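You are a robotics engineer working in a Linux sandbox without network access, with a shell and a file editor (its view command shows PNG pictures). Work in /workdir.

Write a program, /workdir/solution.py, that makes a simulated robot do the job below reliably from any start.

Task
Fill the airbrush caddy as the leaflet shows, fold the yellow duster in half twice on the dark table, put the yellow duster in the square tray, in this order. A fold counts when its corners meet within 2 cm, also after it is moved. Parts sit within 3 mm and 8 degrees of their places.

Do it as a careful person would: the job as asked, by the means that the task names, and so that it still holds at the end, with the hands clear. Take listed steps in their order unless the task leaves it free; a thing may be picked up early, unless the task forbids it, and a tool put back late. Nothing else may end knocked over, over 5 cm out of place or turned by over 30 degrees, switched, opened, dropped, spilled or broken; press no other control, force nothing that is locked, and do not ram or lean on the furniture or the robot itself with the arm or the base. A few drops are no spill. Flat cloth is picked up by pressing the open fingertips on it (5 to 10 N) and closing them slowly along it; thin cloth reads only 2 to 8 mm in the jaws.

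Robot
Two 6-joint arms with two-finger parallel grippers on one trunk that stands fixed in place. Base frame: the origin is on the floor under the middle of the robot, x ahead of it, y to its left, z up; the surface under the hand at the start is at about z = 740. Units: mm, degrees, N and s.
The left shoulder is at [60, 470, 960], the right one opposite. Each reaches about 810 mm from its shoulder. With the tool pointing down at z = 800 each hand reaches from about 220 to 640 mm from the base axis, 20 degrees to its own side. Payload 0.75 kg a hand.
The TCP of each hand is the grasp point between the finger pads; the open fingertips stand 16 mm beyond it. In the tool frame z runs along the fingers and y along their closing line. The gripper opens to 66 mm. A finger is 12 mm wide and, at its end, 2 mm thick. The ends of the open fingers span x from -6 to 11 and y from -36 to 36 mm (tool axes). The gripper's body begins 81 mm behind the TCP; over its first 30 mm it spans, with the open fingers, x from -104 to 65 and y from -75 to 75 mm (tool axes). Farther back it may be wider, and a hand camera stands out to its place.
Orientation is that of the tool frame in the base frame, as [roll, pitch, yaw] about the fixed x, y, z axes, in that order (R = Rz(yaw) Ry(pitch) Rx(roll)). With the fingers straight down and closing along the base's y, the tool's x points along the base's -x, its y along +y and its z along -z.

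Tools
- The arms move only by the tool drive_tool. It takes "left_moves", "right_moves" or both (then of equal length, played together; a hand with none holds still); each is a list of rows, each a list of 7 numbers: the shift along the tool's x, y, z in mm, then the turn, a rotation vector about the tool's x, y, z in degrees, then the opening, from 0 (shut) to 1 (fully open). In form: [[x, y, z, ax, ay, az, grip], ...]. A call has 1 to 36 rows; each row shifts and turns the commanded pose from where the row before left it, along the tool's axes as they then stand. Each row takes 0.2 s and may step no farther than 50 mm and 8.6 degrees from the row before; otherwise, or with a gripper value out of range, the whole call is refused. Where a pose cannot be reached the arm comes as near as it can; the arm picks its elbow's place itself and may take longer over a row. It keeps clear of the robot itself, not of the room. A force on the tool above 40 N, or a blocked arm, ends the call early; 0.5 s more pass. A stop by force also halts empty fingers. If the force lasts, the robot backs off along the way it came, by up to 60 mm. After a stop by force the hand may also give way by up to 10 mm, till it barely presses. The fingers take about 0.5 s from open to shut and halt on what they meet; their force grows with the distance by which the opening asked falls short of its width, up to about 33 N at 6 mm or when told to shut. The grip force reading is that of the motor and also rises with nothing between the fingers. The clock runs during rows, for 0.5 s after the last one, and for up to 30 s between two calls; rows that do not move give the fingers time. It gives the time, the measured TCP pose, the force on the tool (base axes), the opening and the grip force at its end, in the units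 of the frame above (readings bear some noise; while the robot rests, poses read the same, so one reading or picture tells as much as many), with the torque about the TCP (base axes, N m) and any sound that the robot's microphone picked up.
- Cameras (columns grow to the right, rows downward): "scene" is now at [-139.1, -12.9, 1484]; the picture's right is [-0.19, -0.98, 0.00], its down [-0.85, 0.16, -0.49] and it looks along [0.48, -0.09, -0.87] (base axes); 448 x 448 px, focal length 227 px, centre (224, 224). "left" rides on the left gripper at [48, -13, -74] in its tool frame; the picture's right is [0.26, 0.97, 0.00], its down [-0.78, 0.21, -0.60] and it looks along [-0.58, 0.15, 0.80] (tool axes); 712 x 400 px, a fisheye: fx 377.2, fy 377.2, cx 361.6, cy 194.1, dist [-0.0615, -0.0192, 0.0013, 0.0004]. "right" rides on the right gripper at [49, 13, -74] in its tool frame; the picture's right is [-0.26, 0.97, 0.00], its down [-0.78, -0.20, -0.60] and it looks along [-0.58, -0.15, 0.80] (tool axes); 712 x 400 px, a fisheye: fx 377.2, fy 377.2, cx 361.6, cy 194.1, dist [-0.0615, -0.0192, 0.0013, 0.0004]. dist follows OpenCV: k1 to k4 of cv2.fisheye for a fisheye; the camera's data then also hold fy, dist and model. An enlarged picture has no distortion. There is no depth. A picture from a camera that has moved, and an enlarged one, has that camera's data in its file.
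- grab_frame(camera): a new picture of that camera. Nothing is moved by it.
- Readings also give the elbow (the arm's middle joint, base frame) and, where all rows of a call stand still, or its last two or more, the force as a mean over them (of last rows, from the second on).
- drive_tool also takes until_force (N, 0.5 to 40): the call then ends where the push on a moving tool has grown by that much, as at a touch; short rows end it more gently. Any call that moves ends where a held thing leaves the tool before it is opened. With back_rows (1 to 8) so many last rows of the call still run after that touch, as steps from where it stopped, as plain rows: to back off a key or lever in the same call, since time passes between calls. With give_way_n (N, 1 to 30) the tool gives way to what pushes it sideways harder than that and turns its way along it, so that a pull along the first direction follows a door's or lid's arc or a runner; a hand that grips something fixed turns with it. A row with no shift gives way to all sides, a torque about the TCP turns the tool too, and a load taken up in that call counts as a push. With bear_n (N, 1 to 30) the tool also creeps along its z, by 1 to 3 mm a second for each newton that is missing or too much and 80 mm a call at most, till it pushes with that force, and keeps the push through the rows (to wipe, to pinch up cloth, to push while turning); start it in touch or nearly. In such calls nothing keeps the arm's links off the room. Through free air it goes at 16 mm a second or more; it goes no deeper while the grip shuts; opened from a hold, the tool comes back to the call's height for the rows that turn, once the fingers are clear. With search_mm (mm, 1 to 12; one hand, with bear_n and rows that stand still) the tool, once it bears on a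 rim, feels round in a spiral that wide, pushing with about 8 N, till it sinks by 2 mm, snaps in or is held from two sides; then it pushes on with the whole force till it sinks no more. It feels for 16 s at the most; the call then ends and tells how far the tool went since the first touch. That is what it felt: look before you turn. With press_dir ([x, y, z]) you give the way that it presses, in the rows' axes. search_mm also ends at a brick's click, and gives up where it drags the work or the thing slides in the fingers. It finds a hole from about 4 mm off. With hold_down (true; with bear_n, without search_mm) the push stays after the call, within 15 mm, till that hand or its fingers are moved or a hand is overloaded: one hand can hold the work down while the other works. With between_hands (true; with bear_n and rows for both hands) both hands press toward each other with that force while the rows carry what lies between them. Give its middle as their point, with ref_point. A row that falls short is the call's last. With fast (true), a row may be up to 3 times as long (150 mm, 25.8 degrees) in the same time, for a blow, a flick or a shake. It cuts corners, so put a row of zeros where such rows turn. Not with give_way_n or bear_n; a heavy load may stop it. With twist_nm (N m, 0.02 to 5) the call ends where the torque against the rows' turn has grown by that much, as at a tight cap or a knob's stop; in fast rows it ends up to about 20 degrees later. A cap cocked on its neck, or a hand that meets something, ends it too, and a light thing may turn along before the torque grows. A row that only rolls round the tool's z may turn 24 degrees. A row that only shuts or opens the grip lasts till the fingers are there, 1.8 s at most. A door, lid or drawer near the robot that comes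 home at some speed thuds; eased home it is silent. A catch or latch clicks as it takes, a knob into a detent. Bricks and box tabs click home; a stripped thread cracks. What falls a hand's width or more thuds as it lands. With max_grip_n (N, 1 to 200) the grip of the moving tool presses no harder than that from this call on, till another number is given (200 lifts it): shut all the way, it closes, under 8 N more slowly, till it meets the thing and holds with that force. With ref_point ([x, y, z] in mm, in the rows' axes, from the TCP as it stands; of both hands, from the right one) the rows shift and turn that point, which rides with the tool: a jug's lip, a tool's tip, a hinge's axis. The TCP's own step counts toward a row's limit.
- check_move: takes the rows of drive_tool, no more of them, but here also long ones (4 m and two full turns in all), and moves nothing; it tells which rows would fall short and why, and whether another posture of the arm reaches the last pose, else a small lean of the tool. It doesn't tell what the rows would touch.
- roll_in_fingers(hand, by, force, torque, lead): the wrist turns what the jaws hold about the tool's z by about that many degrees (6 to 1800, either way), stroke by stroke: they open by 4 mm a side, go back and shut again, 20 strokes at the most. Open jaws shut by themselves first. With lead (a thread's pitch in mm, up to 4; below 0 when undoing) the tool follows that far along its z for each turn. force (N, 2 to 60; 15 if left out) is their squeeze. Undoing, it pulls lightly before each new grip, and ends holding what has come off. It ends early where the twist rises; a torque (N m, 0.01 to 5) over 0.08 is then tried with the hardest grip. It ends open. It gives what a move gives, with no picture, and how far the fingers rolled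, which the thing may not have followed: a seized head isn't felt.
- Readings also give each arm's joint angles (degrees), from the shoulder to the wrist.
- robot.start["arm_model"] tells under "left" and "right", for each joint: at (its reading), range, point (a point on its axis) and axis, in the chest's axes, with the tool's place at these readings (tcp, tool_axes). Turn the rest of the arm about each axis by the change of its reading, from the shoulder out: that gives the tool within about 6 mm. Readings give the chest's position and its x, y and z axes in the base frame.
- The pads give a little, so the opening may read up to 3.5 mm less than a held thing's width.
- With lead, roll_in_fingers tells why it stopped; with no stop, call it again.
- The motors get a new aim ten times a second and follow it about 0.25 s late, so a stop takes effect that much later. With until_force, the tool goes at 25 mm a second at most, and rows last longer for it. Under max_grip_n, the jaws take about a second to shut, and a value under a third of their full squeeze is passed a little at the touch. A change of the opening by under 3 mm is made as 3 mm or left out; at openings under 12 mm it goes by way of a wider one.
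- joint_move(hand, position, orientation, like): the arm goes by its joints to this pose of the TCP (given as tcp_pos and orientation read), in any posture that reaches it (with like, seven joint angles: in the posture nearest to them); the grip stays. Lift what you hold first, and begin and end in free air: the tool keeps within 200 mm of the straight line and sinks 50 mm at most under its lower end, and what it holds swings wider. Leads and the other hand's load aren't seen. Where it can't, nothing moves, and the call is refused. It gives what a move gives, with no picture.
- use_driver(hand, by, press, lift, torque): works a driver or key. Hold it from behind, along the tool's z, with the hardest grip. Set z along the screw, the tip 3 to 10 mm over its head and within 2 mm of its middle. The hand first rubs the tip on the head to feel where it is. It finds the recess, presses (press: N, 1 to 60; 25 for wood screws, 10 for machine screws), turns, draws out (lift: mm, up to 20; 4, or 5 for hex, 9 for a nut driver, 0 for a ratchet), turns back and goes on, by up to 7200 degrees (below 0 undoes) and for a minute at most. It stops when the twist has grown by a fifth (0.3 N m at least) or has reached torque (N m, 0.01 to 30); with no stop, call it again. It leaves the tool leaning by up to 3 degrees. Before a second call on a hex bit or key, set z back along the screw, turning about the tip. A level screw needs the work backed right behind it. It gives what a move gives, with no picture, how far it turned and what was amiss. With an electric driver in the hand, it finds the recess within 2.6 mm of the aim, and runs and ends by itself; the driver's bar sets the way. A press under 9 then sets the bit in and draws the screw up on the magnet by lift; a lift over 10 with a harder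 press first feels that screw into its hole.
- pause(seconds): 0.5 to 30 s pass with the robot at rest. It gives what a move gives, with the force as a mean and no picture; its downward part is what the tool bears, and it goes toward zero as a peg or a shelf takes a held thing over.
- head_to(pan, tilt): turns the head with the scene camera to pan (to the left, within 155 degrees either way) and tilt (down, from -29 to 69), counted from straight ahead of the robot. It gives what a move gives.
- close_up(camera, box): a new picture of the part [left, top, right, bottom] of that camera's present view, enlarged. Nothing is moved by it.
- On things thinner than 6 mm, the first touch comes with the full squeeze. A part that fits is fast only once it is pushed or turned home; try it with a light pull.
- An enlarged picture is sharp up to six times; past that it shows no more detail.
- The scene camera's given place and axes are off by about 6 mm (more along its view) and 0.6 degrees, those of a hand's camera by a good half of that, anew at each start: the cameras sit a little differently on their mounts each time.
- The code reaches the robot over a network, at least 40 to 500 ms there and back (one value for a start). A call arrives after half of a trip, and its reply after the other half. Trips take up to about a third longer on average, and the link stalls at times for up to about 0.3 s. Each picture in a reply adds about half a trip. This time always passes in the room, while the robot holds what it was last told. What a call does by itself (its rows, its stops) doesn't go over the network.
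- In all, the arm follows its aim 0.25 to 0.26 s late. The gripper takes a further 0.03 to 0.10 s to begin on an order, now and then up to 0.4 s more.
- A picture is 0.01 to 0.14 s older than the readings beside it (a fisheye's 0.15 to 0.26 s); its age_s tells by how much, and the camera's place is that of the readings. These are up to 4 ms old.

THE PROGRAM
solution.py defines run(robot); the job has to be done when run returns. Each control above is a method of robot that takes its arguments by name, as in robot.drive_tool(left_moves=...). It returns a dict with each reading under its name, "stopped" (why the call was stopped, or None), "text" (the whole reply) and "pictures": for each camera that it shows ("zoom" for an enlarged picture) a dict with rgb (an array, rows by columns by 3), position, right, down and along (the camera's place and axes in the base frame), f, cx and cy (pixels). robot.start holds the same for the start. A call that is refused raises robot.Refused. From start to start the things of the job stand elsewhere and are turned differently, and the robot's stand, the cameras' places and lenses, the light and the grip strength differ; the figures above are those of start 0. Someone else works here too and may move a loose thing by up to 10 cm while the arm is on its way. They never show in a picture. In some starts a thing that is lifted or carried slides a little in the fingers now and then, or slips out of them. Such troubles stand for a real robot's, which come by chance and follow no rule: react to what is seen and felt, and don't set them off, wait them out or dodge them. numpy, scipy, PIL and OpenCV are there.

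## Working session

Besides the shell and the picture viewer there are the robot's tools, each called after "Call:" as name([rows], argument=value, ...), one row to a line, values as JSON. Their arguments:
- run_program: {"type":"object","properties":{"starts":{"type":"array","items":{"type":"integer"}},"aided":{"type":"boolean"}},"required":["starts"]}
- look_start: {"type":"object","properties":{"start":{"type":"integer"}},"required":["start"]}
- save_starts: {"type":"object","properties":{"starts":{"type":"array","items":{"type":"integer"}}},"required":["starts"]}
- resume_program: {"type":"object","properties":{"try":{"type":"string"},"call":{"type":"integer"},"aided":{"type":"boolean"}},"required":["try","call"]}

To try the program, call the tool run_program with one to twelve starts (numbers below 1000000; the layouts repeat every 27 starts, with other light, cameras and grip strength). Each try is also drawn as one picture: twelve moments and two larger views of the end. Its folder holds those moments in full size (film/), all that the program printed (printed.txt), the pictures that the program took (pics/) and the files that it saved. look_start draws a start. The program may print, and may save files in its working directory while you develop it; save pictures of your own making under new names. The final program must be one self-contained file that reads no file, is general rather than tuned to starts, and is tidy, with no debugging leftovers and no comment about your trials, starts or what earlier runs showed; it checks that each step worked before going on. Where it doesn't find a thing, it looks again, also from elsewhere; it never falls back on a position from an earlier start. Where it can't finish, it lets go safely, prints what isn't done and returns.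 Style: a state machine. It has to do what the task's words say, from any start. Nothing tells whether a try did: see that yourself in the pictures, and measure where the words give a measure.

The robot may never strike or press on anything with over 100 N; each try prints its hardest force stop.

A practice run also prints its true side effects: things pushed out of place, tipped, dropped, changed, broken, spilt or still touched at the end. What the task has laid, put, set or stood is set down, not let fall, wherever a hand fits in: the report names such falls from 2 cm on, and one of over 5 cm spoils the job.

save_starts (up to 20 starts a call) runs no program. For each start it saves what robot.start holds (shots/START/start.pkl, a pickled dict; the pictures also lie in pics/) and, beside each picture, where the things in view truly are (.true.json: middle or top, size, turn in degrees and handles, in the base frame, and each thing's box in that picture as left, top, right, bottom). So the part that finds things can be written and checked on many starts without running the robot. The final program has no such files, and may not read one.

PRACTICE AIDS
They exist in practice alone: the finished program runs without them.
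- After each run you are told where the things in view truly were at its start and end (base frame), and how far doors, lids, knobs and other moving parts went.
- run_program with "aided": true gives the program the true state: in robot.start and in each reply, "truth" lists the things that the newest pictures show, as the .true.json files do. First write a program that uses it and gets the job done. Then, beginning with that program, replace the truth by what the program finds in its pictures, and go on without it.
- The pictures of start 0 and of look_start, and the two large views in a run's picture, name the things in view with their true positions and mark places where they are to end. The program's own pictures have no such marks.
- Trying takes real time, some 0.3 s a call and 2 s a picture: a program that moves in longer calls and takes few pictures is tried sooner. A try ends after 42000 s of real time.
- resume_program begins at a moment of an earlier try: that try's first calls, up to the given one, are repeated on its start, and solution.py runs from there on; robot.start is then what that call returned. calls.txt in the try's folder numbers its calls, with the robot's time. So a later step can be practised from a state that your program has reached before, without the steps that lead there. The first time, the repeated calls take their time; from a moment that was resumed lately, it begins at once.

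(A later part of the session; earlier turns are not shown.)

```bash
cd /workdir; cat src/10_geometry.py src/40_arm.py
```

```text
"""Fill the airbrush caddy, fold the duster twice and lay it in the tray.

Units are mm and degrees. A pose is a 4x4 matrix. A twist is a shift and a
rotation vector, in world axes, about the origin of the pose it applies to.
The world is the robot's base frame as the levelled scene camera sees it.
"""
import itertools
from collections import Counter

import cv2
import numpy as np
from scipy.linalg import block_diag
from scipy.spatial import cKDTree
from scipy.spatial.transform import Rotation

cv2.setNumThreads(1)

X, Y, Z = np.eye(3)
RAD = np.pi / 180


# ---------------------------------------------------------------- geometry

def norm(v):
    return np.linalg.norm(v, axis=-1)


def unit(v):
    v = np.asarray(v, float)
    return v / np.maximum(norm(v), 1e-9)[..., None]


def turn(vector):
    return cv2.Rodrigues(np.asarray(vector, float) * RAD)[0]


def turn_of(matrix):
    return Rotation.from_matrix(matrix).as_rotvec() / RAD


def angle(a, b):
    return np.arccos(np.clip(unit(a) @ unit(b), -1, 1)) / RAD


def bearing(v):
    return np.arctan2(v[1], v[0]) / RAD


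def towards(heading):
    return np.array([np.cos(heading * RAD), np.sin(heading * RAD), 0.0])


def wrap(degrees):
    return (degrees + 180) % 360 - 180


def pose(rotation=None, position=(0, 0, 0)):
    T = np.eye(4)
    if rotation is not None:
        T[:3, :3] = rotation
    T[:3, 3] = position
    return T


def inverse(T):
    return pose(T[:3, :3].T, -T[:3, :3].T @ T[:3, 3])


def carry(T, points):
    return np.asarray(points) @ T[:3, :3].T + T[:3, 3]


def shifted(T, shift):
    T = T.copy()
    T[..., :3, 3] += shift
    return T


def twisted(T, twist):
    T = shifted(T, twist[:3])
    T[..., :3, :3] = turn(twist[3:]) @ T[..., :3, :3]
    return T


def twist_between(A, B):
    return np.r_[B[:3, 3] - A[:3, 3], turn_of(B[:3, :3] @ A[:3, :3].T)]


def lever(arm):
    """The matrix that restates a twist about a point `arm` away."""
    M = np.eye(6)
    M[:3, 3:] = np.cross(np.eye(3), arm).T * RAD
    return M


def swing(a, b):
    """The shortest rotation that takes direction a to direction b."""
    axis = np.cross(a, b)
    if norm(axis) < 1e-6:
        axis = np.cross(a, X if abs(unit(a)[0]) < 0.7 else Y)
    return turn(unit(axis) * angle(a, b))


def spread(shift, tilt, axes=None):
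    """Covariance of a twist from standard deviations along the given axes."""
    B = np.diag(np.r_[np.ones(3) * shift, np.ones(3) * tilt])
    if axes is not None:
        B = np.kron(np.eye(2), axes) @ B
    return B @ B.T


def pointing(heading, lean=0.0):
    """Tool axes: fingers down, then leaning towards a heading, camera behind."""
    return turn(Z * heading) @ turn(-Y * lean) @ np.diag([-1.0, 1.0, -1.0])


# -------------------------------------------------------------------- arms

class Trouble(Exception):
    """A step did not work as planned."""


class Link:
    """The robot's controls and its newest readings."""

    def __init__(self, robot):
        self.robot, self.readings = robot, robot.start

    def call(self, control, **arguments):
        try:
            reply = getattr(self.robot, control)(**arguments)
        except self.robot.Refused as refusal:
            raise Trouble(f'{control} was refused: {refusal}') from refusal
        if 'left_tcp_pos' in reply:
            self.readings = reply
        return reply


def hinge(axis, degrees):
    """Rotations about one base axis, for any array of angles."""
    cross = np.cross(np.eye(3), axis)
    radians = np.asarray(degrees)[..., None, None] * RAD
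    return np.eye(3) + np.sin(radians) * cross + (1 - np.cos(radians)) * cross @ cross


class Chain:
    """An arm's kinematics as its motors read them. Works on stacks of poses and of joint angles."""
    UPPER_ARM, FOREARM, HAND = np.array([59.55, 0, 300]), 300.0, 199.74

    def __init__(self, side):
        self.side, self.shoulder = side, np.array([60, 470 * side, 960.0])

    def forward(self, q):
        q = np.moveaxis(q, -1, 0)
        upper = hinge(Z, -self.side * q[0]) @ hinge(Y, q[1])
        fore = upper @ hinge(Y, q[2])
        tool = fore @ hinge(Z, -self.side * q[3]) @ hinge(Y, q[4]) @ hinge(Z, -self.side * q[5])
        T = np.tile(np.eye(4), q.shape[1:] + (1, 1))
        T[..., :3, :3] = tool
        T[..., :3, 3] = self.shoulder + upper @ self.UPPER_ARM + fore[..., 2] * self.FOREARM + tool[..., 2] * self.HAND
        return T

    def joints(self, T):
        """Joint angles with the elbow up; the elbow is straight where the pose is out of reach."""
        x, y, z = np.moveaxis(T[..., :3, 3] - T[..., :3, 2] * self.HAND - self.shoulder, -1, 0)
        upper, crook = norm(self.UPPER_ARM), np.arctan2(self.UPPER_ARM[0], self.UPPER_ARM[2])
        cosine = (x * x + y * y + z * z - upper ** 2 - self.FOREARM ** 2) / (2 * upper * self.FOREARM)
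        bend = np.arccos(np.clip(cosine, -1, 1))
        lift = np.arctan2(np.hypot(x, y), z) - np.arctan2(self.FOREARM * np.sin(bend), upper + self.FOREARM * np.cos(bend))
        swivel = np.arctan2(y, x)
        wrist = hinge(Y, -(lift + bend) / RAD) @ hinge(Z, -swivel / RAD) @ T[..., :3, :3]
        return np.stack([-self.side * swivel, lift - crook, bend + crook,
                         -self.side * np.arctan2(wrist[..., 1, 2], wrist[..., 0, 2]),
                         np.arccos(np.clip(wrist[..., 2, 2], -1, 1)),
                         -self.side * np.arctan2(wrist[..., 2, 1], -wrist[..., 2, 0])], -1) / RAD


class Calibration:
    """A Kalman filter for how the true hand and its camera lie off the readings."""
    OFFSET, SAG, BASE, MOUNT, LOCAL = slice(0, 6), slice(6, 12), slice(12, 18), slice(18, 24), slice(24, 30)
    LOCAL_DOUBT = spread(1.5, 0.3)

    def __init__(self, chain, mount):
        self.chain, self.mount, self.state = chain, mount, np.zeros(30)
        self.doubt = block_diag(np.eye(6) * 2.0 ** 2, np.eye(6) * 0.6 ** 2, spread([7, 7, 3], [0.25, 0.25, 0.7]),
                                spread([2.2, 2.2, 5.5], 0.35, mount[:3, :3]), self.LOCAL_DOUBT)

    def bend(self, q, state):
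        """What the true joint angles have over the read ones: offsets, and sag under the arm's weight."""
        _, upper, elbow, roll, pitch, _ = np.moveaxis(q * RAD, -1, 0)
        fore = upper + elbow
        loads = [0 * fore, 0.6 * (np.sin(upper + 0.2) + np.sin(fore)), np.sin(fore),
                 np.sin(fore) * np.sin(roll) * np.sin(pitch),
                 np.cos(fore) * np.sin(pitch) + np.sin(fore) * np.cos(roll) * np.cos(pitch), 0 * fore]
        return state[self.OFFSET] + state[self.SAG] * np.stack(loads, -1)

    def base(self, state):
        shoulder = pose(position=self.chain.shoulder)
        return twisted(shoulder, state[self.BASE]) @ inverse(shoulder)

    def tool(self, q, state=None):
        state = self.state if state is None else state
        return twisted(self.base(state) @ self.chain.forward(q + self.bend(q, state)), state[self.LOCAL])

    def joints(self, T):
        true = self.chain.joints(inverse(self.base(self.state)) @ twisted(T, -self.state[self.LOCAL]))
        return true - self.bend(true - self.bend(true, self.state), self.state)

    def camera(self, q, state=None):
        state = self.state if state is None else state
        return self.tool(q, state) @ twisted(self.mount, state[self.MOUNT])

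    def sensitivity(self, apparent):
        """How the state changes `apparent(state)`, a pose."""
        now = apparent(self.state)
        return np.array([twist_between(now, apparent(self.state + 0.01 * e)) / 0.01 for e in np.eye(30)]).T

    def learn(self, H, doubt, twist, information):
        """Take in that a thing, expected with covariance `doubt`, was seen off by `twist`."""
        weight = np.linalg.inv(doubt)
        gain = self.doubt @ H.T @ weight
        self.state = self.state - gain @ twist
        self.doubt = self.doubt - gain @ (doubt - np.linalg.inv(weight + information)) @ gain.T

    def wander(self, travel):
        """The error that the joint model leaves changes as the arm moves."""
        keep = np.ones(30)
        keep[self.LOCAL] = np.exp(-travel / 400 - 0.002)
        self.state, self.doubt = self.state * keep, self.doubt * np.outer(keep, keep)
        self.doubt[self.LOCAL, self.LOCAL] += self.LOCAL_DOUBT * (1 - keep[-1] ** 2)


def eased(count):
    t = np.arange(1, count + 1) / count
    return t * t * (3 - 2 * t)


def row_count(A, B, pace):
    """How many rows an eased move takes at a share of the top speed."""
    twist = twist_between(A, B)
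    return int(np.ceil(1 + 1.5 * max(norm(twist[:3]) / 45, norm(twist[3:]) / 8) / pace))


def straight(A, B, pace=0.6, count=None):
    twist = twist_between(A, B)
    return np.array([twisted(A, twist * t) for t in eased(count or row_count(A, B, pace))])


class Arm:
    """One arm. Poses are true tool poses in the world; routes are lists of read joint angles."""
    LOWEST = np.array([-150, -90, 19, -160, 8, -172])
    HIGHEST = np.array([150, 68.5, 165, 160, 122, 172])
    STIFFNESS = np.array([1.4, 1.4, 1.4, 1.4, 1.4, 1.4])     # N m per degree
    WIDEST, LEAST_STEP = 66.0, 0.025

    def __init__(self, link, name):
        self.link, self.name, self.side = link, name, 1 if name == 'left' else -1
        self.chain = Chain(self.side)
        self.lens = link.robot.start['pictures'][name]
        self.calibration = Calibration(self.chain, inverse(self.read_pose()) @ camera_pose(self.lens))
        self.calibrated, self.last_look = False, self.q
        # Friction: what each joint reads over its command after moving down (row 0) or up (row 1).
        self.lag = np.array([[0.3, 1.8, 1.1, 0.25, 0.15, 0.35], [-0.3, 0.2, 0.1, -0.25, -0.15, -0.35]])
        self.aim, self.aim_known = self.chain.forward(self.q - self.lag.mean(0)), False
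        self.grip, self.held, self.parked = 1.0, None, False
        self.tones = np.float32([5.25, -0.04, 0])

    def read(self, key):
        return self.link.readings[f'{self.name}_{key}']

    def read_pose(self):
        return pose(Rotation.from_euler('xyz', self.read('orientation'), degrees=True).as_matrix(), self.read('tcp_pos'))

    @property
    def q(self):
        coarse = np.delete(np.array(self.read('joint angles'), float), 2)
        fine = self.chain.joints(self.read_pose())
        return fine if abs(fine - coarse).max() < 2 else coarse

    @property
    def T(self):
        return self.calibration.tool(self.q)

    def uncertainty(self, T):
        """The standard deviation of the tool's place at a pose, in mm."""
        q = self.calibration.joints(T)
        H = self.calibration.sensitivity(lambda state: self.calibration.tool(q, state))[:3]
        return np.sqrt(np.linalg.eigvalsh(H @ self.calibration.doubt @ H.T)[-1])

    @property
    def opening(self):
        return self.read('opening')

    def margin(self, q):
        """Degrees to the nearest limit of each joint."""
        return np.minimum(q - self.LOWEST, self.HIGHEST - q)

    def route(self, poses):
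        q = self.calibration.joints(poses)
        if self.margin(q).min() < -1.4 or abs(np.diff(np.vstack([self.q, q]), axis=0)).max() > 60:
            raise Trouble('a pose is out of reach')
        return q

    def aims(self, route):
        """Commanded poses that lead the joints along a route in spite of their friction."""
        lag, before, out = self.q - self.chain.joints(self.aim), self.q, []
        for q in route:
            moving = abs(q - before) > self.LEAST_STEP
            lag = np.where(moving, self.lag[(q > before) * 1, np.arange(6)], lag)
            before = np.where(moving, q, before)
            out.append(self.chain.forward(before - lag))
        return out

    def learn_lag(self, before, route):
        """Update the friction estimate from where a free move ended."""
        lag = self.q - self.chain.joints(self.aim)
        steps = np.diff(np.vstack([before, route]), axis=0)
        for joint, asked in enumerate(steps.T):
            tail = np.cumsum(asked[::-1])
            if abs(tail).max() > self.LEAST_STEP:
                up = int(tail[np.argmax(abs(tail) > self.LEAST_STEP)] > 0)
                change = lag[joint] - self.lag[up, joint]
                self.lag[up, joint] += 0.6 * change
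                self.lag[1 - up, joint] += 0.3 * change * (len(route) > 8)
        middle, half = self.lag.mean(0), np.maximum((self.lag[0] - self.lag[1]) / 2, 0.02)
        self.lag = middle + np.outer((1, -1), half)

    def follow(self, route, opening=None, free=True, **options):
        return drive({self: route}, opening, free, **options)

    def move(self, T, opening=None, pace=0.6, free=True, **options):
        """Go straight to a pose."""
        return self.follow(self.route(straight(self.T, T, pace)), opening, free, **options)

    def miss(self, T, point):
        """How far a point of the tool is from where the pose T would put it."""
        return carry(T, point) - carry(self.T, point)

    def settle(self, T, point=(0, 0, 10), within=0.6, tries=3):
        """Correct the pose until a point of the tool is in its place; the wrist, which sticks, is left alone."""
        if norm(twist_between(self.T, T)[3:]) > 1.5:
            self.move(T, pace=0.3)
        for _ in range(tries):
            q, miss = self.q, self.miss(T, point)
            if norm(miss * (1, 1, 0.5)) < within:
                break
            now = carry(self.T, point)
            J = np.array([carry(self.calibration.tool(q + step), point) - now for step in np.eye(6)[:3]]).T
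            step = np.r_[np.linalg.solve(J.T @ J + 0.3 * np.eye(3), J.T @ miss), 0, 0, 0]
            self.follow(q + step * np.array([[0.5], [1]]))

    def jump(self, q):
        """Go by joint_move, which also tells the commanded pose anew."""
        aim = self.chain.forward(q - self.lag.mean(0))
        reply = self.link.call('joint_move', hand=self.name, position=aim[:3, 3].tolist(),
                               orientation=Rotation.from_matrix(aim[:3, :3]).as_euler('xyz', degrees=True).tolist(),
                               like=np.insert(q, 2, 0).tolist())
        self.aim, self.aim_known = aim, not reply['stopped']

    def bear(self, force, direction=-Z, rows=3, **options):
        """Stand still and push along a direction with a force."""
        return self.follow([self.q] * rows, free=False, expect_stop=True, bear_n=force,
                           press_dir=(direction @ self.T[:3, :3]).tolist(), **options)

    def spring(self, force, T):
        """How far the soft joints must be asked beyond a pose to push with a force on what the tool touches there."""
        q = self.calibration.joints(T)
        reach = np.array([self.calibration.tool(q + step)[:3, 3] - T[:3, 3] for step in np.eye(6)]) / RAD / 1000
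        return reach @ force / self.STIFFNESS

    def check_hold(self, width):
        if self.opening < width - 6:
            name, self.held = self.held.name, None
            raise Trouble(f'the {name} has slipped from the fingers')

    def set_opening(self, opening, **options):
        self.follow([self.q], opening, False, **options)

    def look(self, points):
        """An enlarged picture of the hand camera that holds the points."""
        self.calibration.wander(abs(self.q - self.last_look) @ (8, 8, 6, 4, 4, 2))
        self.last_look = self.q
        T, lens = self.calibration.camera(self.q), self.lens
        local = carry(inverse(T), points)
        off_axis = np.minimum(np.arctan2(norm(local[:, :2]), local[:, 2]), 1.0)
        radius = off_axis * (1 + np.polyval([*lens['dist'][::-1], 0], off_axis ** 2))
        uv = unit(local[:, :2]) * radius[:, None] * lens['f'] + (lens['cx'], lens['cy'])
        size = np.array(lens['rgb'].shape[1::-1])
        half = np.minimum(np.clip(np.ptp(uv, axis=0).max() / 2 + 6, 65, 260), size / 2)
        centre = np.clip((uv.min(0) + uv.max(0)) / 2, half, size - half)
        box = np.r_[centre - half, centre + half].astype(int).tolist()
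        picture = self.link.call('close_up', camera=self.name, box=box)['pictures']['zoom']
        view = View(picture['rgb'], picture['f'], (picture['cx'], picture['cy']), T,
                    Thing('fingers', Fingers(self.opening), self.T))
        balance(view, self.tones)
        return view

    def observe(self, view, thing, others=(), least=0.5):
        """Find a thing near its expected pose, and learn about the arm from it. Gives the thing as seen, or None."""
        calibration, q = self.calibration, self.q
        seen_from_camera = inverse(view.T) @ thing.T
        H = calibration.sensitivity(lambda state: calibration.camera(q, state) @ seen_from_camera)
        doubt = H @ calibration.doubt @ H.T + thing.doubt
        found = search(thing, view, doubt, others)
        if found.found < least or found.count < 20:
            return None
        if surprise(thing.T, found.T, doubt) < 45:
            calibration.learn(H, doubt, twist_between(thing.T, found.T), found.information / 4)
        correction = calibration.camera(q) @ inverse(view.T)
        view.T, view.hand = calibration.camera(q), view.hand.at(self.T)
        seen = thing.at(correction @ found.T)
        seen.doubt = np.linalg.inv(np.linalg.inv(thing.doubt) + found.information / 20) + spread(0.7, 0.7)
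        return seen

    def find_fingertips(self):
        """Learn where the hand camera sits from the fingertips in its picture."""
        calibration, tips = self.calibration, Thing('fingertips', Fingertips(self.opening), np.eye(4))
        view = self.look(carry(self.T, [(x, y, 16) for x in (-25, 20) for y in (-55, 55)]))
        view.T, view.hand = twisted(calibration.mount, calibration.state[calibration.MOUNT]), None
        H = calibration.sensitivity(lambda state: twisted(calibration.mount, state[calibration.MOUNT]) @ inverse(view.T))
        doubt = H @ calibration.doubt @ H.T + spread(0.15, 0.2)
        found = search(tips, view, doubt)
        if found.found > 0.6:
            calibration.learn(H, doubt, twist_between(tips.T, found.T), found.information / 4)
        return found.found > 0.6


def drive(routes, opening=None, free=True, expect_stop=False, tremble=0, **options):
    """Play routes of equal length for one or both arms. `opening` is one width or one for each row."""
    arms = list(routes)
    link, before = arms[0].link, [arm.q for arm in arms]
    aims = [arm.aims(routes[arm]) for arm in arms]
    rows = [[] for _ in arms]
    for index, goals in enumerate(zip(*aims)):
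        twists = [twist_between(arm.aim, goal) for arm, goal in zip(arms, goals)]
        pieces = int(max(max(norm(twist[:3]) / 49, norm(twist[3:]) / 8.5) for twist in twists)) + 1
        for arm, twist, moves in zip(arms, twists, rows):
            if opening is not None:
                arm.grip = float(np.clip(np.broadcast_to(opening, len(aims[0]))[index] / arm.WIDEST, 0, 1))
            for _ in range(pieces):
                moves.append([*(twist[:3] @ arm.aim[:3, :3] / pieces), *(twist[3:] @ arm.aim[:3, :3] / pieces), arm.grip])
                arm.aim = twisted(arm.aim, twist / pieces)
    for arm, moves in zip(arms, rows):
        moves.append([0, 0, 0, 0, 0, 0, arm.grip])
        arm.parked = False
        for index, row in enumerate(moves[:len(moves) // 2 * 2]):
            row[0] += tremble * (-1) ** index
    calls = np.array_split(np.array(rows), (len(rows[0]) + 35) // 36, axis=1)
    for call in calls:
        try:
            stopped = link.call('drive_tool', **options,
                                **{f'{arm.name}_moves': moves.tolist() for arm, moves in zip(arms, call)})['stopped']
        except Trouble as refusal:
            stopped = str(refusal)
        if stopped or 'bear_n' in options:
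            for arm in arms:
                arm.aim, arm.aim_known = arm.chain.forward(arm.q - arm.lag.mean(0)), False
        if stopped:
            if expect_stop:
                return stopped
            raise Trouble(f'the move was stopped: {stopped}')
    if free:
        for arm, q in zip(arms, before):
            arm.learn_lag(q, routes[arm])
    return None
```

```bash
cd /workdir; cat src/35_scene.py src/80_job.py
```

```text
# --------------------------------------------------------------- the scene

class Head:
    """The scene camera, with the correction that makes the table level in its pictures."""
    DOUBT = spread(7, 0.7)

    def __init__(self, link):
        self.link, self.correction, self.tones = link, np.eye(4), np.float32([5.25, -0.04, 0])
        self.f = link.robot.start['pictures']['scene']['f']
        self.eye = np.array(link.robot.start['pictures']['scene']['position'])

    def survey(self, target, columns=3, rows=2, f=1200):
        """Turn to a point and join enlarged pictures into one view."""
        way = target - self.eye
        self.link.call('head_to', pan=float(bearing(way)), tilt=float(np.clip(90 - angle(way, -Z), 0, 68)))
        tile = int(round(448 * self.f / f))
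        left, top = 224 - columns * tile // 2, 224 - rows * tile // 2
        boxes = [[left + i * tile, top + j * tile, left + (i + 1) * tile, top + (j + 1) * tile]
                 for j in range(rows) for i in range(columns)]
        view = self.stitch([self.link.call('close_up', camera='scene', box=box)['pictures']['zoom'] for box in boxes], columns)
        self.T = view.T
        return view

    def glance(self, points):
        """One enlarged picture that holds the points, without turning the head."""
        uv = View(np.zeros((1, 1, 3), np.uint8), self.f, (224, 224), self.T).project(points)
        half = max(np.ptp(uv, axis=0).max() / 2 + 2, 38)
        centre = np.clip((uv.min(0) + uv.max(0)) / 2, half, 448 - half)
        box = np.r_[centre - half, centre + half].astype(int).tolist()
        view = self.stitch([self.link.call('close_up', camera='scene', box=box)['pictures']['zoom']], 1)
        balance(view, self.tones)
        return view

    def stitch(self, tiles, columns):
        """Join tiles, each brought to the exposure of its neighbours."""
        def gain(a, b):
            return np.median((a.mean(0) + 2) / (b.mean(0) + 2))
        images = [tile['rgb'].astype(np.float32) for tile in tiles]
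        for k, image in enumerate(images):
            gains = [gain(images[k - columns][-2:], image[:2])] if k >= columns else []
            if k % columns:
                gains.append(gain(images[k - 1][:, -2:].swapaxes(0, 1), image[:, :2].swapaxes(0, 1)))
            image *= np.mean(gains or 1)
        rgb = np.vstack([np.hstack(images[k:k + columns]) for k in range(0, len(images), columns)])
        first = tiles[0]
        return View(rgb.clip(0, 255).astype(np.uint8), first['f'], (first['cx'], first['cy']),
                    camera_pose(first) @ self.correction)

    def confirms(self, view, world):
        """Whether the caddy is still where it was."""
        caddy = world.caddy
        found = search(caddy, view, spread([2, 2, 0.3], [0.05, 0.05, 1]), world.others())
        return found.found > 0.5 and norm(twist_between(caddy.T, found.T) * (1, 1, 0, 0, 0, 2)) < 2

    def level(self, view, caddy):
        """Fit the caddy and its board, and correct the camera so that they lie flat. Gives the caddy's pose."""
        both = Compound([(CADDY, np.eye(4)), (BOARD, BOARD_FROM_CADDY)], (-91, 0, 0), 230)
        for shape, reaches in ((CADDY, (7, 5, 3.5, 2.5)), (both, (5, 3.5, 2.5, 2, 1.5)), (both, (2, 1.5))):
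            H = lever(caddy[:3, 3] - view.eye)
            doubt = H @ self.DOUBT @ H.T + spread([60, 60, 0.1], [0.01, 0.01, 10])
            found = fit(Thing('caddy', shape, caddy), [view], doubt, reaches=reaches)
            if found.found < 0.4:
                raise Trouble('the caddy is not seen')
            error = self.DOUBT @ H.T @ np.linalg.solve(doubt, twist_between(caddy, found.T))
            level = twisted(view.T, -error)
            seen = level @ inverse(view.T) @ found.T
            caddy = pose(turn(Z * bearing(seen[:3, 0])), (*seen[:2, 3], BOARD_Z))
            self.correction, view.T = self.correction @ inverse(view.T) @ level, level
        return caddy


def find_caddy(view):
    """The rough pose of the caddy, by the pattern of its holes and rings seen from above."""
    low, step, half = np.array([200, -600]), 2.0, 66
    flat = tones(view.from_above(low, (900, 800), BOARD_Z + Caddy.TOP, step)[0]) * View.EDGE_WEIGHTS
    cells = np.dstack(np.meshgrid(*[np.arange(-half, half + 1) * step] * 2, [0], indexing='ij'))
    best = (-1, None)
    for heading in range(-45, 46, 3):
        local = cells @ turn(Z * heading)
        on_top = CADDY.rack.distance(local + Z) < 0
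        pattern = np.zeros(local.shape, np.float32)
        for _, ring, place, radius in KIT.values():
            out = norm(local[..., :2] - place) - radius
            pattern[out < Caddy.RING_WIDTH] = np.subtract(TONES[ring][0], TONES['wood'][0]) * View.EDGE_WEIGHTS
            pattern[out < 0] = (-0.6, 0, 0)
        pattern[on_top] -= pattern[on_top].mean(0)
        mask = on_top.astype(np.float32)
        mean, square = (cv2.filter2D(image, -1, mask / mask.sum()) for image in (flat, flat * flat))
        match = sum(cv2.filter2D(flat[..., k], -1, pattern[..., k] * mask) for k in range(3))
        match /= np.sqrt(((square - mean * mean).sum(-1) + 0.01) * mask.sum() * (pattern[on_top] ** 2).sum())
        cell = np.unravel_index(match.argmax(), match.shape)
        if match[cell] > best[0]:
            best = (match[cell], pose(turn(Z * heading), (*(low + np.array(cell) * step), BOARD_Z)))
    note('caddy match', best[0])  # dev
    if best[0] < 0.4:
        raise Trouble('the caddy is not seen')
    return best[1]


def board_tones(view, world):
    """The board's tones in a view: the reference for that camera's colours."""
    grid = np.stack(np.meshgrid(np.linspace(-160, 10, 18), np.linspace(-140, 140, 28), 0), -1).reshape(-1, 3)
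    points = carry(world.board.T, grid)
    points = points[view.visible(points, world.others())]
    if len(points) < 40:
        return None
    return np.median(sample(view.sharp, view.project(points)), 0) / View.EDGE_WEIGHTS


def balance(view, reference):
    """Set a view's reference tones; its exposure is the one that best explains the backdrops."""
    pixels = view.sharp[::12, ::12].reshape(-1, 3) / View.EDGE_WEIGHTS - reference
    exposures = np.arange(-0.6, 0.61, 0.05, dtype=np.float32)[:, None] * np.float32(X)
    fitness = [np.log(Colours(pixels - exposure).backdrop).mean() - exposure[0] ** 2 for exposure in exposures]
    view.balance = reference + exposures[np.argmax(fitness)]


def attitudes(shape):
    """Rotations in which a part may be found, each with a cost for being unusual."""
    if shape is AIRBRUSH:
        return [(turn(Z * heading) @ turn(X * roll), 0.02) for heading in range(0, 360, 6) for roll in (0, 180)]
    return [(np.eye(3), 0)] + [(turn(Z * heading) @ turn(Y * tilt), cost)
                               for tilt, step, cost in ((24, 45, 0.08), (90, 15, 0.08)) for heading in range(0, 360, step)]


def lowered(world, thing, eye):
    """A thing moved along the line of sight to where it rests on something."""
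    way = (thing.middle - eye) / (eye[2] - thing.middle[2])
    points = carry(thing.T, thing.shape.surface(4)[0])
    drops = points[:, 2].min() - TABLE_Z - np.arange(0, 40, 0.5)
    gaps = np.min([floor.distance(points + drops[:, None, None] * way).min(1) for floor in world.floors], 0)
    first = np.argmax(gaps > -1.5)
    return thing.at(shifted(thing.T, way * drops[first + np.argmax(np.minimum(gaps[first:first + 4], -0.1))]))


def wobble(world, thing):
    """How many mm a thing is from standing steadily on what lies under it."""
    points = carry(thing.T, thing.shape.surface(3)[0])
    gaps = np.min([floor.distance(points) for floor in world.floors], 0)
    weight = carry(thing.T, thing.shape.middle + Y * 16 * (thing.shape is AIRBRUSH))
    for gap in range(1, 12):
        feet = points[gaps < gap, :2].astype(np.float32)
        if len(feet) > 2 and cv2.pointPolygonTest(cv2.convexHull(feet), tuple(weight[:2]), False) >= 0:
            break
    return gap


def merit_of(view, thing, others=()):
    """How well a thing at a pose explains a view: about 1 where it is right."""
    inside, around = view.colour_match(thing, others)
    thing.why = (view.edge_match(thing, others), inside, around)  # dev
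    return view.edge_match(thing, others) + 0.7 * (min(inside, 0.75) - around)


FAINT_COLOURS = ('black', 'brass', 'steel')


class Finder:
    """Finds loose parts anywhere in a view by their colours and outlines."""

    def __init__(self, view, world):
        self.view, self.world = view, world
        self.shrink = max(1.6 * view.scale(view.on_plane(view.size / 2, BOARD_Z)), 1)
        small = cv2.resize(view.rgb, None, fx=1 / self.shrink, fy=1 / self.shrink, interpolation=cv2.INTER_AREA)
        self.colours = Colours(tones(small) - view.balance)
        uv = (np.dstack(np.indices(small.shape[:2])[::-1]) + 0.5) * self.shrink
        ground = view.on_plane(uv, BOARD_Z + 20)
        self.open = ((world.reachable(ground) | world.reachable(view.on_plane(uv, TABLE_Z)))
                     * np.where(world.caddy.distance(ground - 10 * Z) < 0, 0.4, 1))
        self.sure = []

    def spots(self, material, count):
        """Places in the picture with a patch of a colour."""
        likeness = self.colours[material]
        score = (cv2.GaussianBlur(likeness, (0, 0), 3) - cv2.GaussianBlur(likeness, (0, 0), 12)) * self.open
        spots = (np.array([cell[::-1] for cell in peaks(score, 8, 40) if score[cell] > 0.04]).reshape(-1, 2) + 0.5) * self.shrink
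        return spots[self.view.visible(self.view.on_plane(spots, TABLE_Z - 5), self.sure)][:count] if len(spots) else []

    def matches(self, name, uv, key):
        """The best fits of a part whose key colour is near a pixel, each with its merit."""
        view, shape, reach = self.view, shape_of(name), 17
        centre = view.on_plane(uv, BOARD_Z + 10)
        scale = view.scale(centre)
        patch = Patch(view, uv, (1.6 * shape.reach + reach + 5) * scale, scale)
        points, materials = shape.surface(3)
        anchor, rough = points[materials == key].mean(0), []
        for rotation, cost in attitudes(shape):
            lying_cup = key == 'steel' and rotation[2, 2] < 0.5
            thing = Thing(name, shape, pose(rotation, centre - rotation @ (shape.middle if lying_cup else anchor)))
            score = (cv2.GaussianBlur(patch.edge_score(*view.trace(thing.T, *view.outline(thing)), reach * scale), (0, 0), 1)
                     + 0.4 * patch.colour_score(*view.coloured(thing), reach * scale))
            cell = peaks(score, 1, 1)[0]
            shift = view.on_plane(uv + patch.shifts(score)[cell], centre[2]) - centre
            rough.append((score[cell] - cost, thing.at(shifted(thing.T, shift)), cost))
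        rough.sort(key=lambda match: -match[0])
        fits = [self.refined(thing, cost) for merit, thing, cost in rough[:4] if merit > max(0.3, rough[0][0] - 0.15)]
        if shape is AIRBRUSH and fits:
            best = max(fits, key=lambda match: match[0])[1]
            rolled = [best.at(best.T @ pose(turn(X * roll))) for roll in range(0, 360, 15)]
            rolled = [thing for thing in rolled if -0.5 < thing.T[2, 1] < 0.75]
            rolled.sort(key=lambda thing: 0.02 * wobble(self.world, lowered(self.world, thing, view.eye)) - merit_of(view, thing))
            fits += [self.refined(thing, 0.02) for thing in rolled[:6]]
        return fits

    def refined(self, thing, cost):
        view = self.view
        doubt = spread([4, 4, 1], 7 if cost else 1.5)
        found = fit(lowered(self.world, thing, view.eye), [view], doubt, reaches=(7, 5, 3.5, 2.5, 2, 1.5))
        thing = lowered(self.world, thing.at(found.T), view.eye)
        sight = np.r_[unit(thing.middle - view.eye), 0, 0, 0] * (4 if cost else 1)
        thing.plain = not cost
        thing.doubt = (np.linalg.inv(np.linalg.inv(doubt) + found.information / 20) + spread([2, 2, 1], 0.7)
                       + np.outer(sight, sight))
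        cost += 0.025 * max(wobble(self.world, thing) - 2, 0) + 0.15 * (self.world.caddy.distance(thing.middle - 25 * Z) < 0)
        return merit_of(view, thing, self.sure) - cost - (not self.world.reachable(thing.middle)), thing

    def find(self, names):
        """Give each part the best match that no other part has taken."""
        taken, matches = [part for part in self.world.parts.values() if part.name not in names], []
        self.sure = list(taken)
        for name in sorted(names, key=lambda name: (key_colour(name) in FAINT_COLOURS, -shape_of(name).reach)):
            key = key_colour(name)
            own = [match for uv in self.spots(key, 10 if key in FAINT_COLOURS else 4) for match in self.matches(name, uv, key)]
            self.sure += [thing for merit, thing in sorted(own, key=lambda match: -match[0])[:1] if merit > 1.05 and key != 'steel']
            matches += own
        found = {}
        self.all = matches  # dev
        for merit, thing in sorted(matches, key=lambda match: -match[0]):
            core = carry(thing.T, thing.shape.surface(5)[0] * 0.7 + thing.shape.middle * 0.3)
            if merit > 0.6 and thing.name not in found and all(other.distance(core).min() > 0 for other in taken):
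                found[thing.name] = thing
                thing.merit = merit  # dev
                taken.append(thing)
        return found


class Flat:
    """A thin thing with a closed outline in its xy plane."""

    def __init__(self, outline):
        self.outline, self.middle, self.reach = outline, outline.mean(0), 0

    def edges(self, eye, step):
        return self.outline, unit(np.roll(self.outline, -2, 0) - np.roll(self.outline, 2, 0))


def yellow_outline(view, low, high, height):
    """The outline of the largest yellow patch in a rectangle at one height, and its area."""
    flat, covered = view.from_above(low, high, height, 1)
    likeness = Colours(tones(cv2.GaussianBlur(flat, (0, 0), 0.8)) - view.balance).yellowness * covered
    mask = cv2.morphologyEx((likeness > 0.5).astype(np.uint8), cv2.MORPH_OPEN, np.ones((3, 3), np.uint8))
    contours = cv2.findContours(mask, cv2.RETR_EXTERNAL, cv2.CHAIN_APPROX_NONE)[0]
    if not contours or max(map(cv2.contourArea, contours)) < 150:
        raise Trouble('the duster is not seen')
    contour = max(contours, key=cv2.contourArea)
    return np.c_[contour[:, 0, ::-1] + low, np.full(len(contour), height)], cv2.contourArea(contour)


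def cloth_corner(view, near, outward, reach=45):
    """The duster's corner that points outward, sought round a place."""
    rim, _ = yellow_outline(view, near[:2] - reach, near[:2] + reach, near[2])
    corner = rim[np.argmax(rim @ outward)] + unit(outward)
    if abs(corner - near).max() > reach - 3 or not view.visible(corner + np.outer((3, 6), unit(outward)), []).all():
        raise Trouble("the duster's corner is not seen")
    return corner


class Cloth:
    """The duster's outline and corners as a view shows them, taken to lie at one height."""

    def __init__(self, view, height=TABLE_Z + 1):
        rim, self.area = yellow_outline(view, (150, -800), (850, 700), height)
        if self.area < 6000:
            raise Trouble('the duster is not seen')
        self.whole = view.covers(view.project(rim), 6).all()
        self.middle = rim.mean(0)
        self.outline = rim + unit(rim - self.middle) * 0.5
        self.heading = (cv2.minAreaRect(np.float32(rim[:, :2]))[2] + 45) % 90 - 45
        # Near right, far right, far left, near left.
        self.corners = np.array([self.outline[np.argmax(self.outline @ towards(self.heading + diagonal))]
                                 for diagonal in (-135, -45, 45, 135)])

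    def edge_near(self, point, outward):
        """Where a line through a point leaves the duster."""
        offsets = self.outline - point
        along = offsets @ outward
        return point + outward * along[norm(offsets - np.outer(along, outward)) < 5].max(initial=-99)

    def landmark(self):
        smooth = sum(np.roll(self.outline, k, 0) for k in range(-2, 3))[::4] / 5
        return Thing('duster', Flat(smooth - self.middle), pose(position=self.middle), spread([1.5, 1.5, 1], 0.3))


def find_tray(view):
    """The tray, as a light square on dark ground."""
    low, step, half = np.array([150, -800]), 4.0, 42
    flat, covered = view.from_above(low, (850, 700), TABLE_Z + 12, step)
    image = tones(flat) - view.balance
    light = np.clip(image[..., 0] - 2 * abs(image[..., 2] - 0.12) + 0.25, 0, 0.4) / 0.4
    cells = np.dstack(np.meshgrid(*[np.arange(-half, half + 1) * step] * 2, [0], indexing='ij'))
    best = (-1, None)
    for heading in range(-45, 45, 5):
        out = abs(cells @ turn(Z * heading)).max(-1)
        inside, border = np.float32(out < 92), np.float32((out > 108) & (out < 120))
        score = (cv2.filter2D(np.float32(light * covered), -1, inside / inside.sum())
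                 - cv2.filter2D(np.float32(np.where(covered, light, 0.7)), -1, border / border.sum()))
        cell = np.unravel_index(score.argmax(), score.shape)
        if score[cell] > best[0]:
            best = (score[cell], pose(turn(Z * heading), (*(low + np.array(cell) * step), TABLE_Z)))
    note('tray match', best[0], best[1][:3, 3])  # dev
    if best[0] < 0.5:
        raise Trouble('the tray is not seen')
    tray = Thing('tray', TRAY, best[1])
    found = search(tray, view, spread([4, 4, 0.3], [0.1, 0.1, 2]))
    return tray.at(found.T) if found.found > 0.5 else tray


# ----------------------------------------------------------------- the job

class Job:
    """The state machine. Each state is a method that gives the next state."""
    PARTS = ['airbrush', *KIT]
    WORK_AREA = [np.array([500, y, BOARD_Z]) for y in (130, -250, 480)]

    def __init__(self, robot):
        self.link = Link(robot)
        self.head, self.arms = Head(self.link), [Arm(self.link, name) for name in ('left', 'right')]
        self.world = self.planner = self.view = None
        self.placed, self.failures, self.undone = [], Counter(), []

    def run(self, state):
        while state is not None:
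            save_job(self, state.__name__)  # dev
            try:
                state = state()
            except Trouble as trouble:
                note('TROUBLE', state.__name__, trouble)  # dev
                state = self.after(trouble, state)
        if self.undone:
            print('Not done:', '; '.join(self.undone))

    @property
    def waiting(self):
        """The parts that still have to go in, in the leaflet's order."""
        return [name for name in self.PARTS if name not in self.placed and self.failures[name] < 7]

    def after(self, trouble, state):
        """Count a failure and choose the state that recovers from it."""
        if state == self.fill and self.waiting:
            self.failures[self.waiting[0]] += 1
            return self.free_hands
        self.failures[state.__name__] += 1
        if self.failures[state.__name__] < 4:
            return self.free_hands
        self.undone.append(str(trouble))
        return None

    def alone(self, arm):
        """Get one arm ready to work, with the other out of its way."""
        for other in self.arms:
            if other is not arm:
                park(self.world, other)
        if not arm.calibrated:
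            calibrate(self.world, arm)
            if arm.side < 0 and self.world.duster is not None:
                calibrate_over_duster(self.world, arm, 2)
        return arm

    def look_over(self, target):
        """A view of the scene camera with both hands out of it."""
        for arm in self.arms:
            park(self.world, arm)
        view = self.head.survey(target)
        balance(view, self.head.tones)
        return view

    def locate_caddy(self):
        for target in self.WORK_AREA:
            view = self.look_over(target)
            try:
                if self.world is not None and self.head.confirms(view, self.world):
                    return view
                caddy = self.head.level(view, find_caddy(view))
            except Trouble:
                continue
            if self.world is None:
                self.world = World(caddy)
                self.planner = Planner(self.world, self.arms)
            self.world.set_caddy(caddy)
            for name in self.placed:
                self.world.parts[name] = self.world.parts[name].at(self.world.place(name))
            reference = board_tones(view, self.world)
            self.head.tones = view.balance = self.head.tones if reference is None else reference
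            return view
        raise Trouble('the caddy is not found')

    def survey(self):
        """Find the caddy, the duster and every part that is not yet in its place."""
        view = self.locate_caddy()
        world = self.world
        try:
            world.duster = Cloth(view)
        except Trouble:
            world.duster = None
        loose = [name for name in self.PARTS if name not in self.placed]
        world.parts = {name: world.parts[name] for name in self.placed}
        for name in loose:
            part = Thing(name, shape_of(name), world.place(name))
            if self.failures[name] and merit_of(view, part, world.others() + [world.caddy]) > 0.85:
                world.parts[name] = part
        world.parts.update(Finder(view, world).find([name for name in loose if name not in world.parts]))
        return self.fill if all(name in world.parts for name in self.waiting) else self.seek

    def seek(self):
        """Look for missing parts to both sides, then from above with a hand camera."""
        world = self.world
        spots = carry(world.caddy.T, [(x, y, 0) for y in (0, 190, -190, -380) for x in (-190, -20)])
        for index, target in enumerate(self.WORK_AREA[1:] + list(spots)):
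            missing = [name for name in self.waiting if name not in world.parts]
            if not missing:
                break
            if index < 2:
                view = self.look_over(target)
            else:
                arm = self.alone(self.arms[int(target[1] < -100)])
                hover(world, arm, target, 300)
                view = arm.look(frame_at(target, 130))
            world.parts.update(Finder(view, world).find(missing))
        return self.fill

    def fill(self):
        """Take the next part one move nearer to its place."""
        if not self.waiting:
            return self.finish
        name, world = self.waiting[0], self.world
        if name not in world.parts:
            raise Trouble(f'the {name} is not found')
        if not world.parts[name].plain:
            examine(world, self.alone(self.arms[int(world.parts[name].middle[1] < -120)]), name)
        move = self.planner.next_move(world.parts[name], self.failures[name])
        note('PLAN', name, move.arm.name, move.final, move.cost, move.width, move.pick[:3, 2], move.goal[:3, 3], move.arm.calibration.joints(move.pick), move.arm.calibration.joints(move.place))  # dev
        self.alone(move.arm)
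        Handler(world, move).run()
        self.failures[name] += 0.5
        off, turned = world.error(world.parts[name])
        note('RESULT', name, round(off, 1), round(turned, 1))  # dev
        if off < 2.7 and turned < 6:
            world.parts[name] = world.parts[name].at(world.place(name))
            self.placed.append(name)
        return self.fill

    def free_hands(self):
        """Put down what a hand still holds and draw it back."""
        for arm in self.arms:
            if arm.held is not None and arm.opening > 5:
                Handler(self.world, self.planner.aside(arm)).put()
            arm.held = None
            if not arm.parked and self.world is not None:
                withdraw(self.world, arm)
        return self.survey

    def finish(self):
        for arm in self.arms:
            park(self.world, arm)
        self.undone += [f'the {name} is not in the caddy' for name in self.PARTS if name not in self.placed]
        return None


def run(robot):
    job = Job(robot)
    job.run(job.survey)
```

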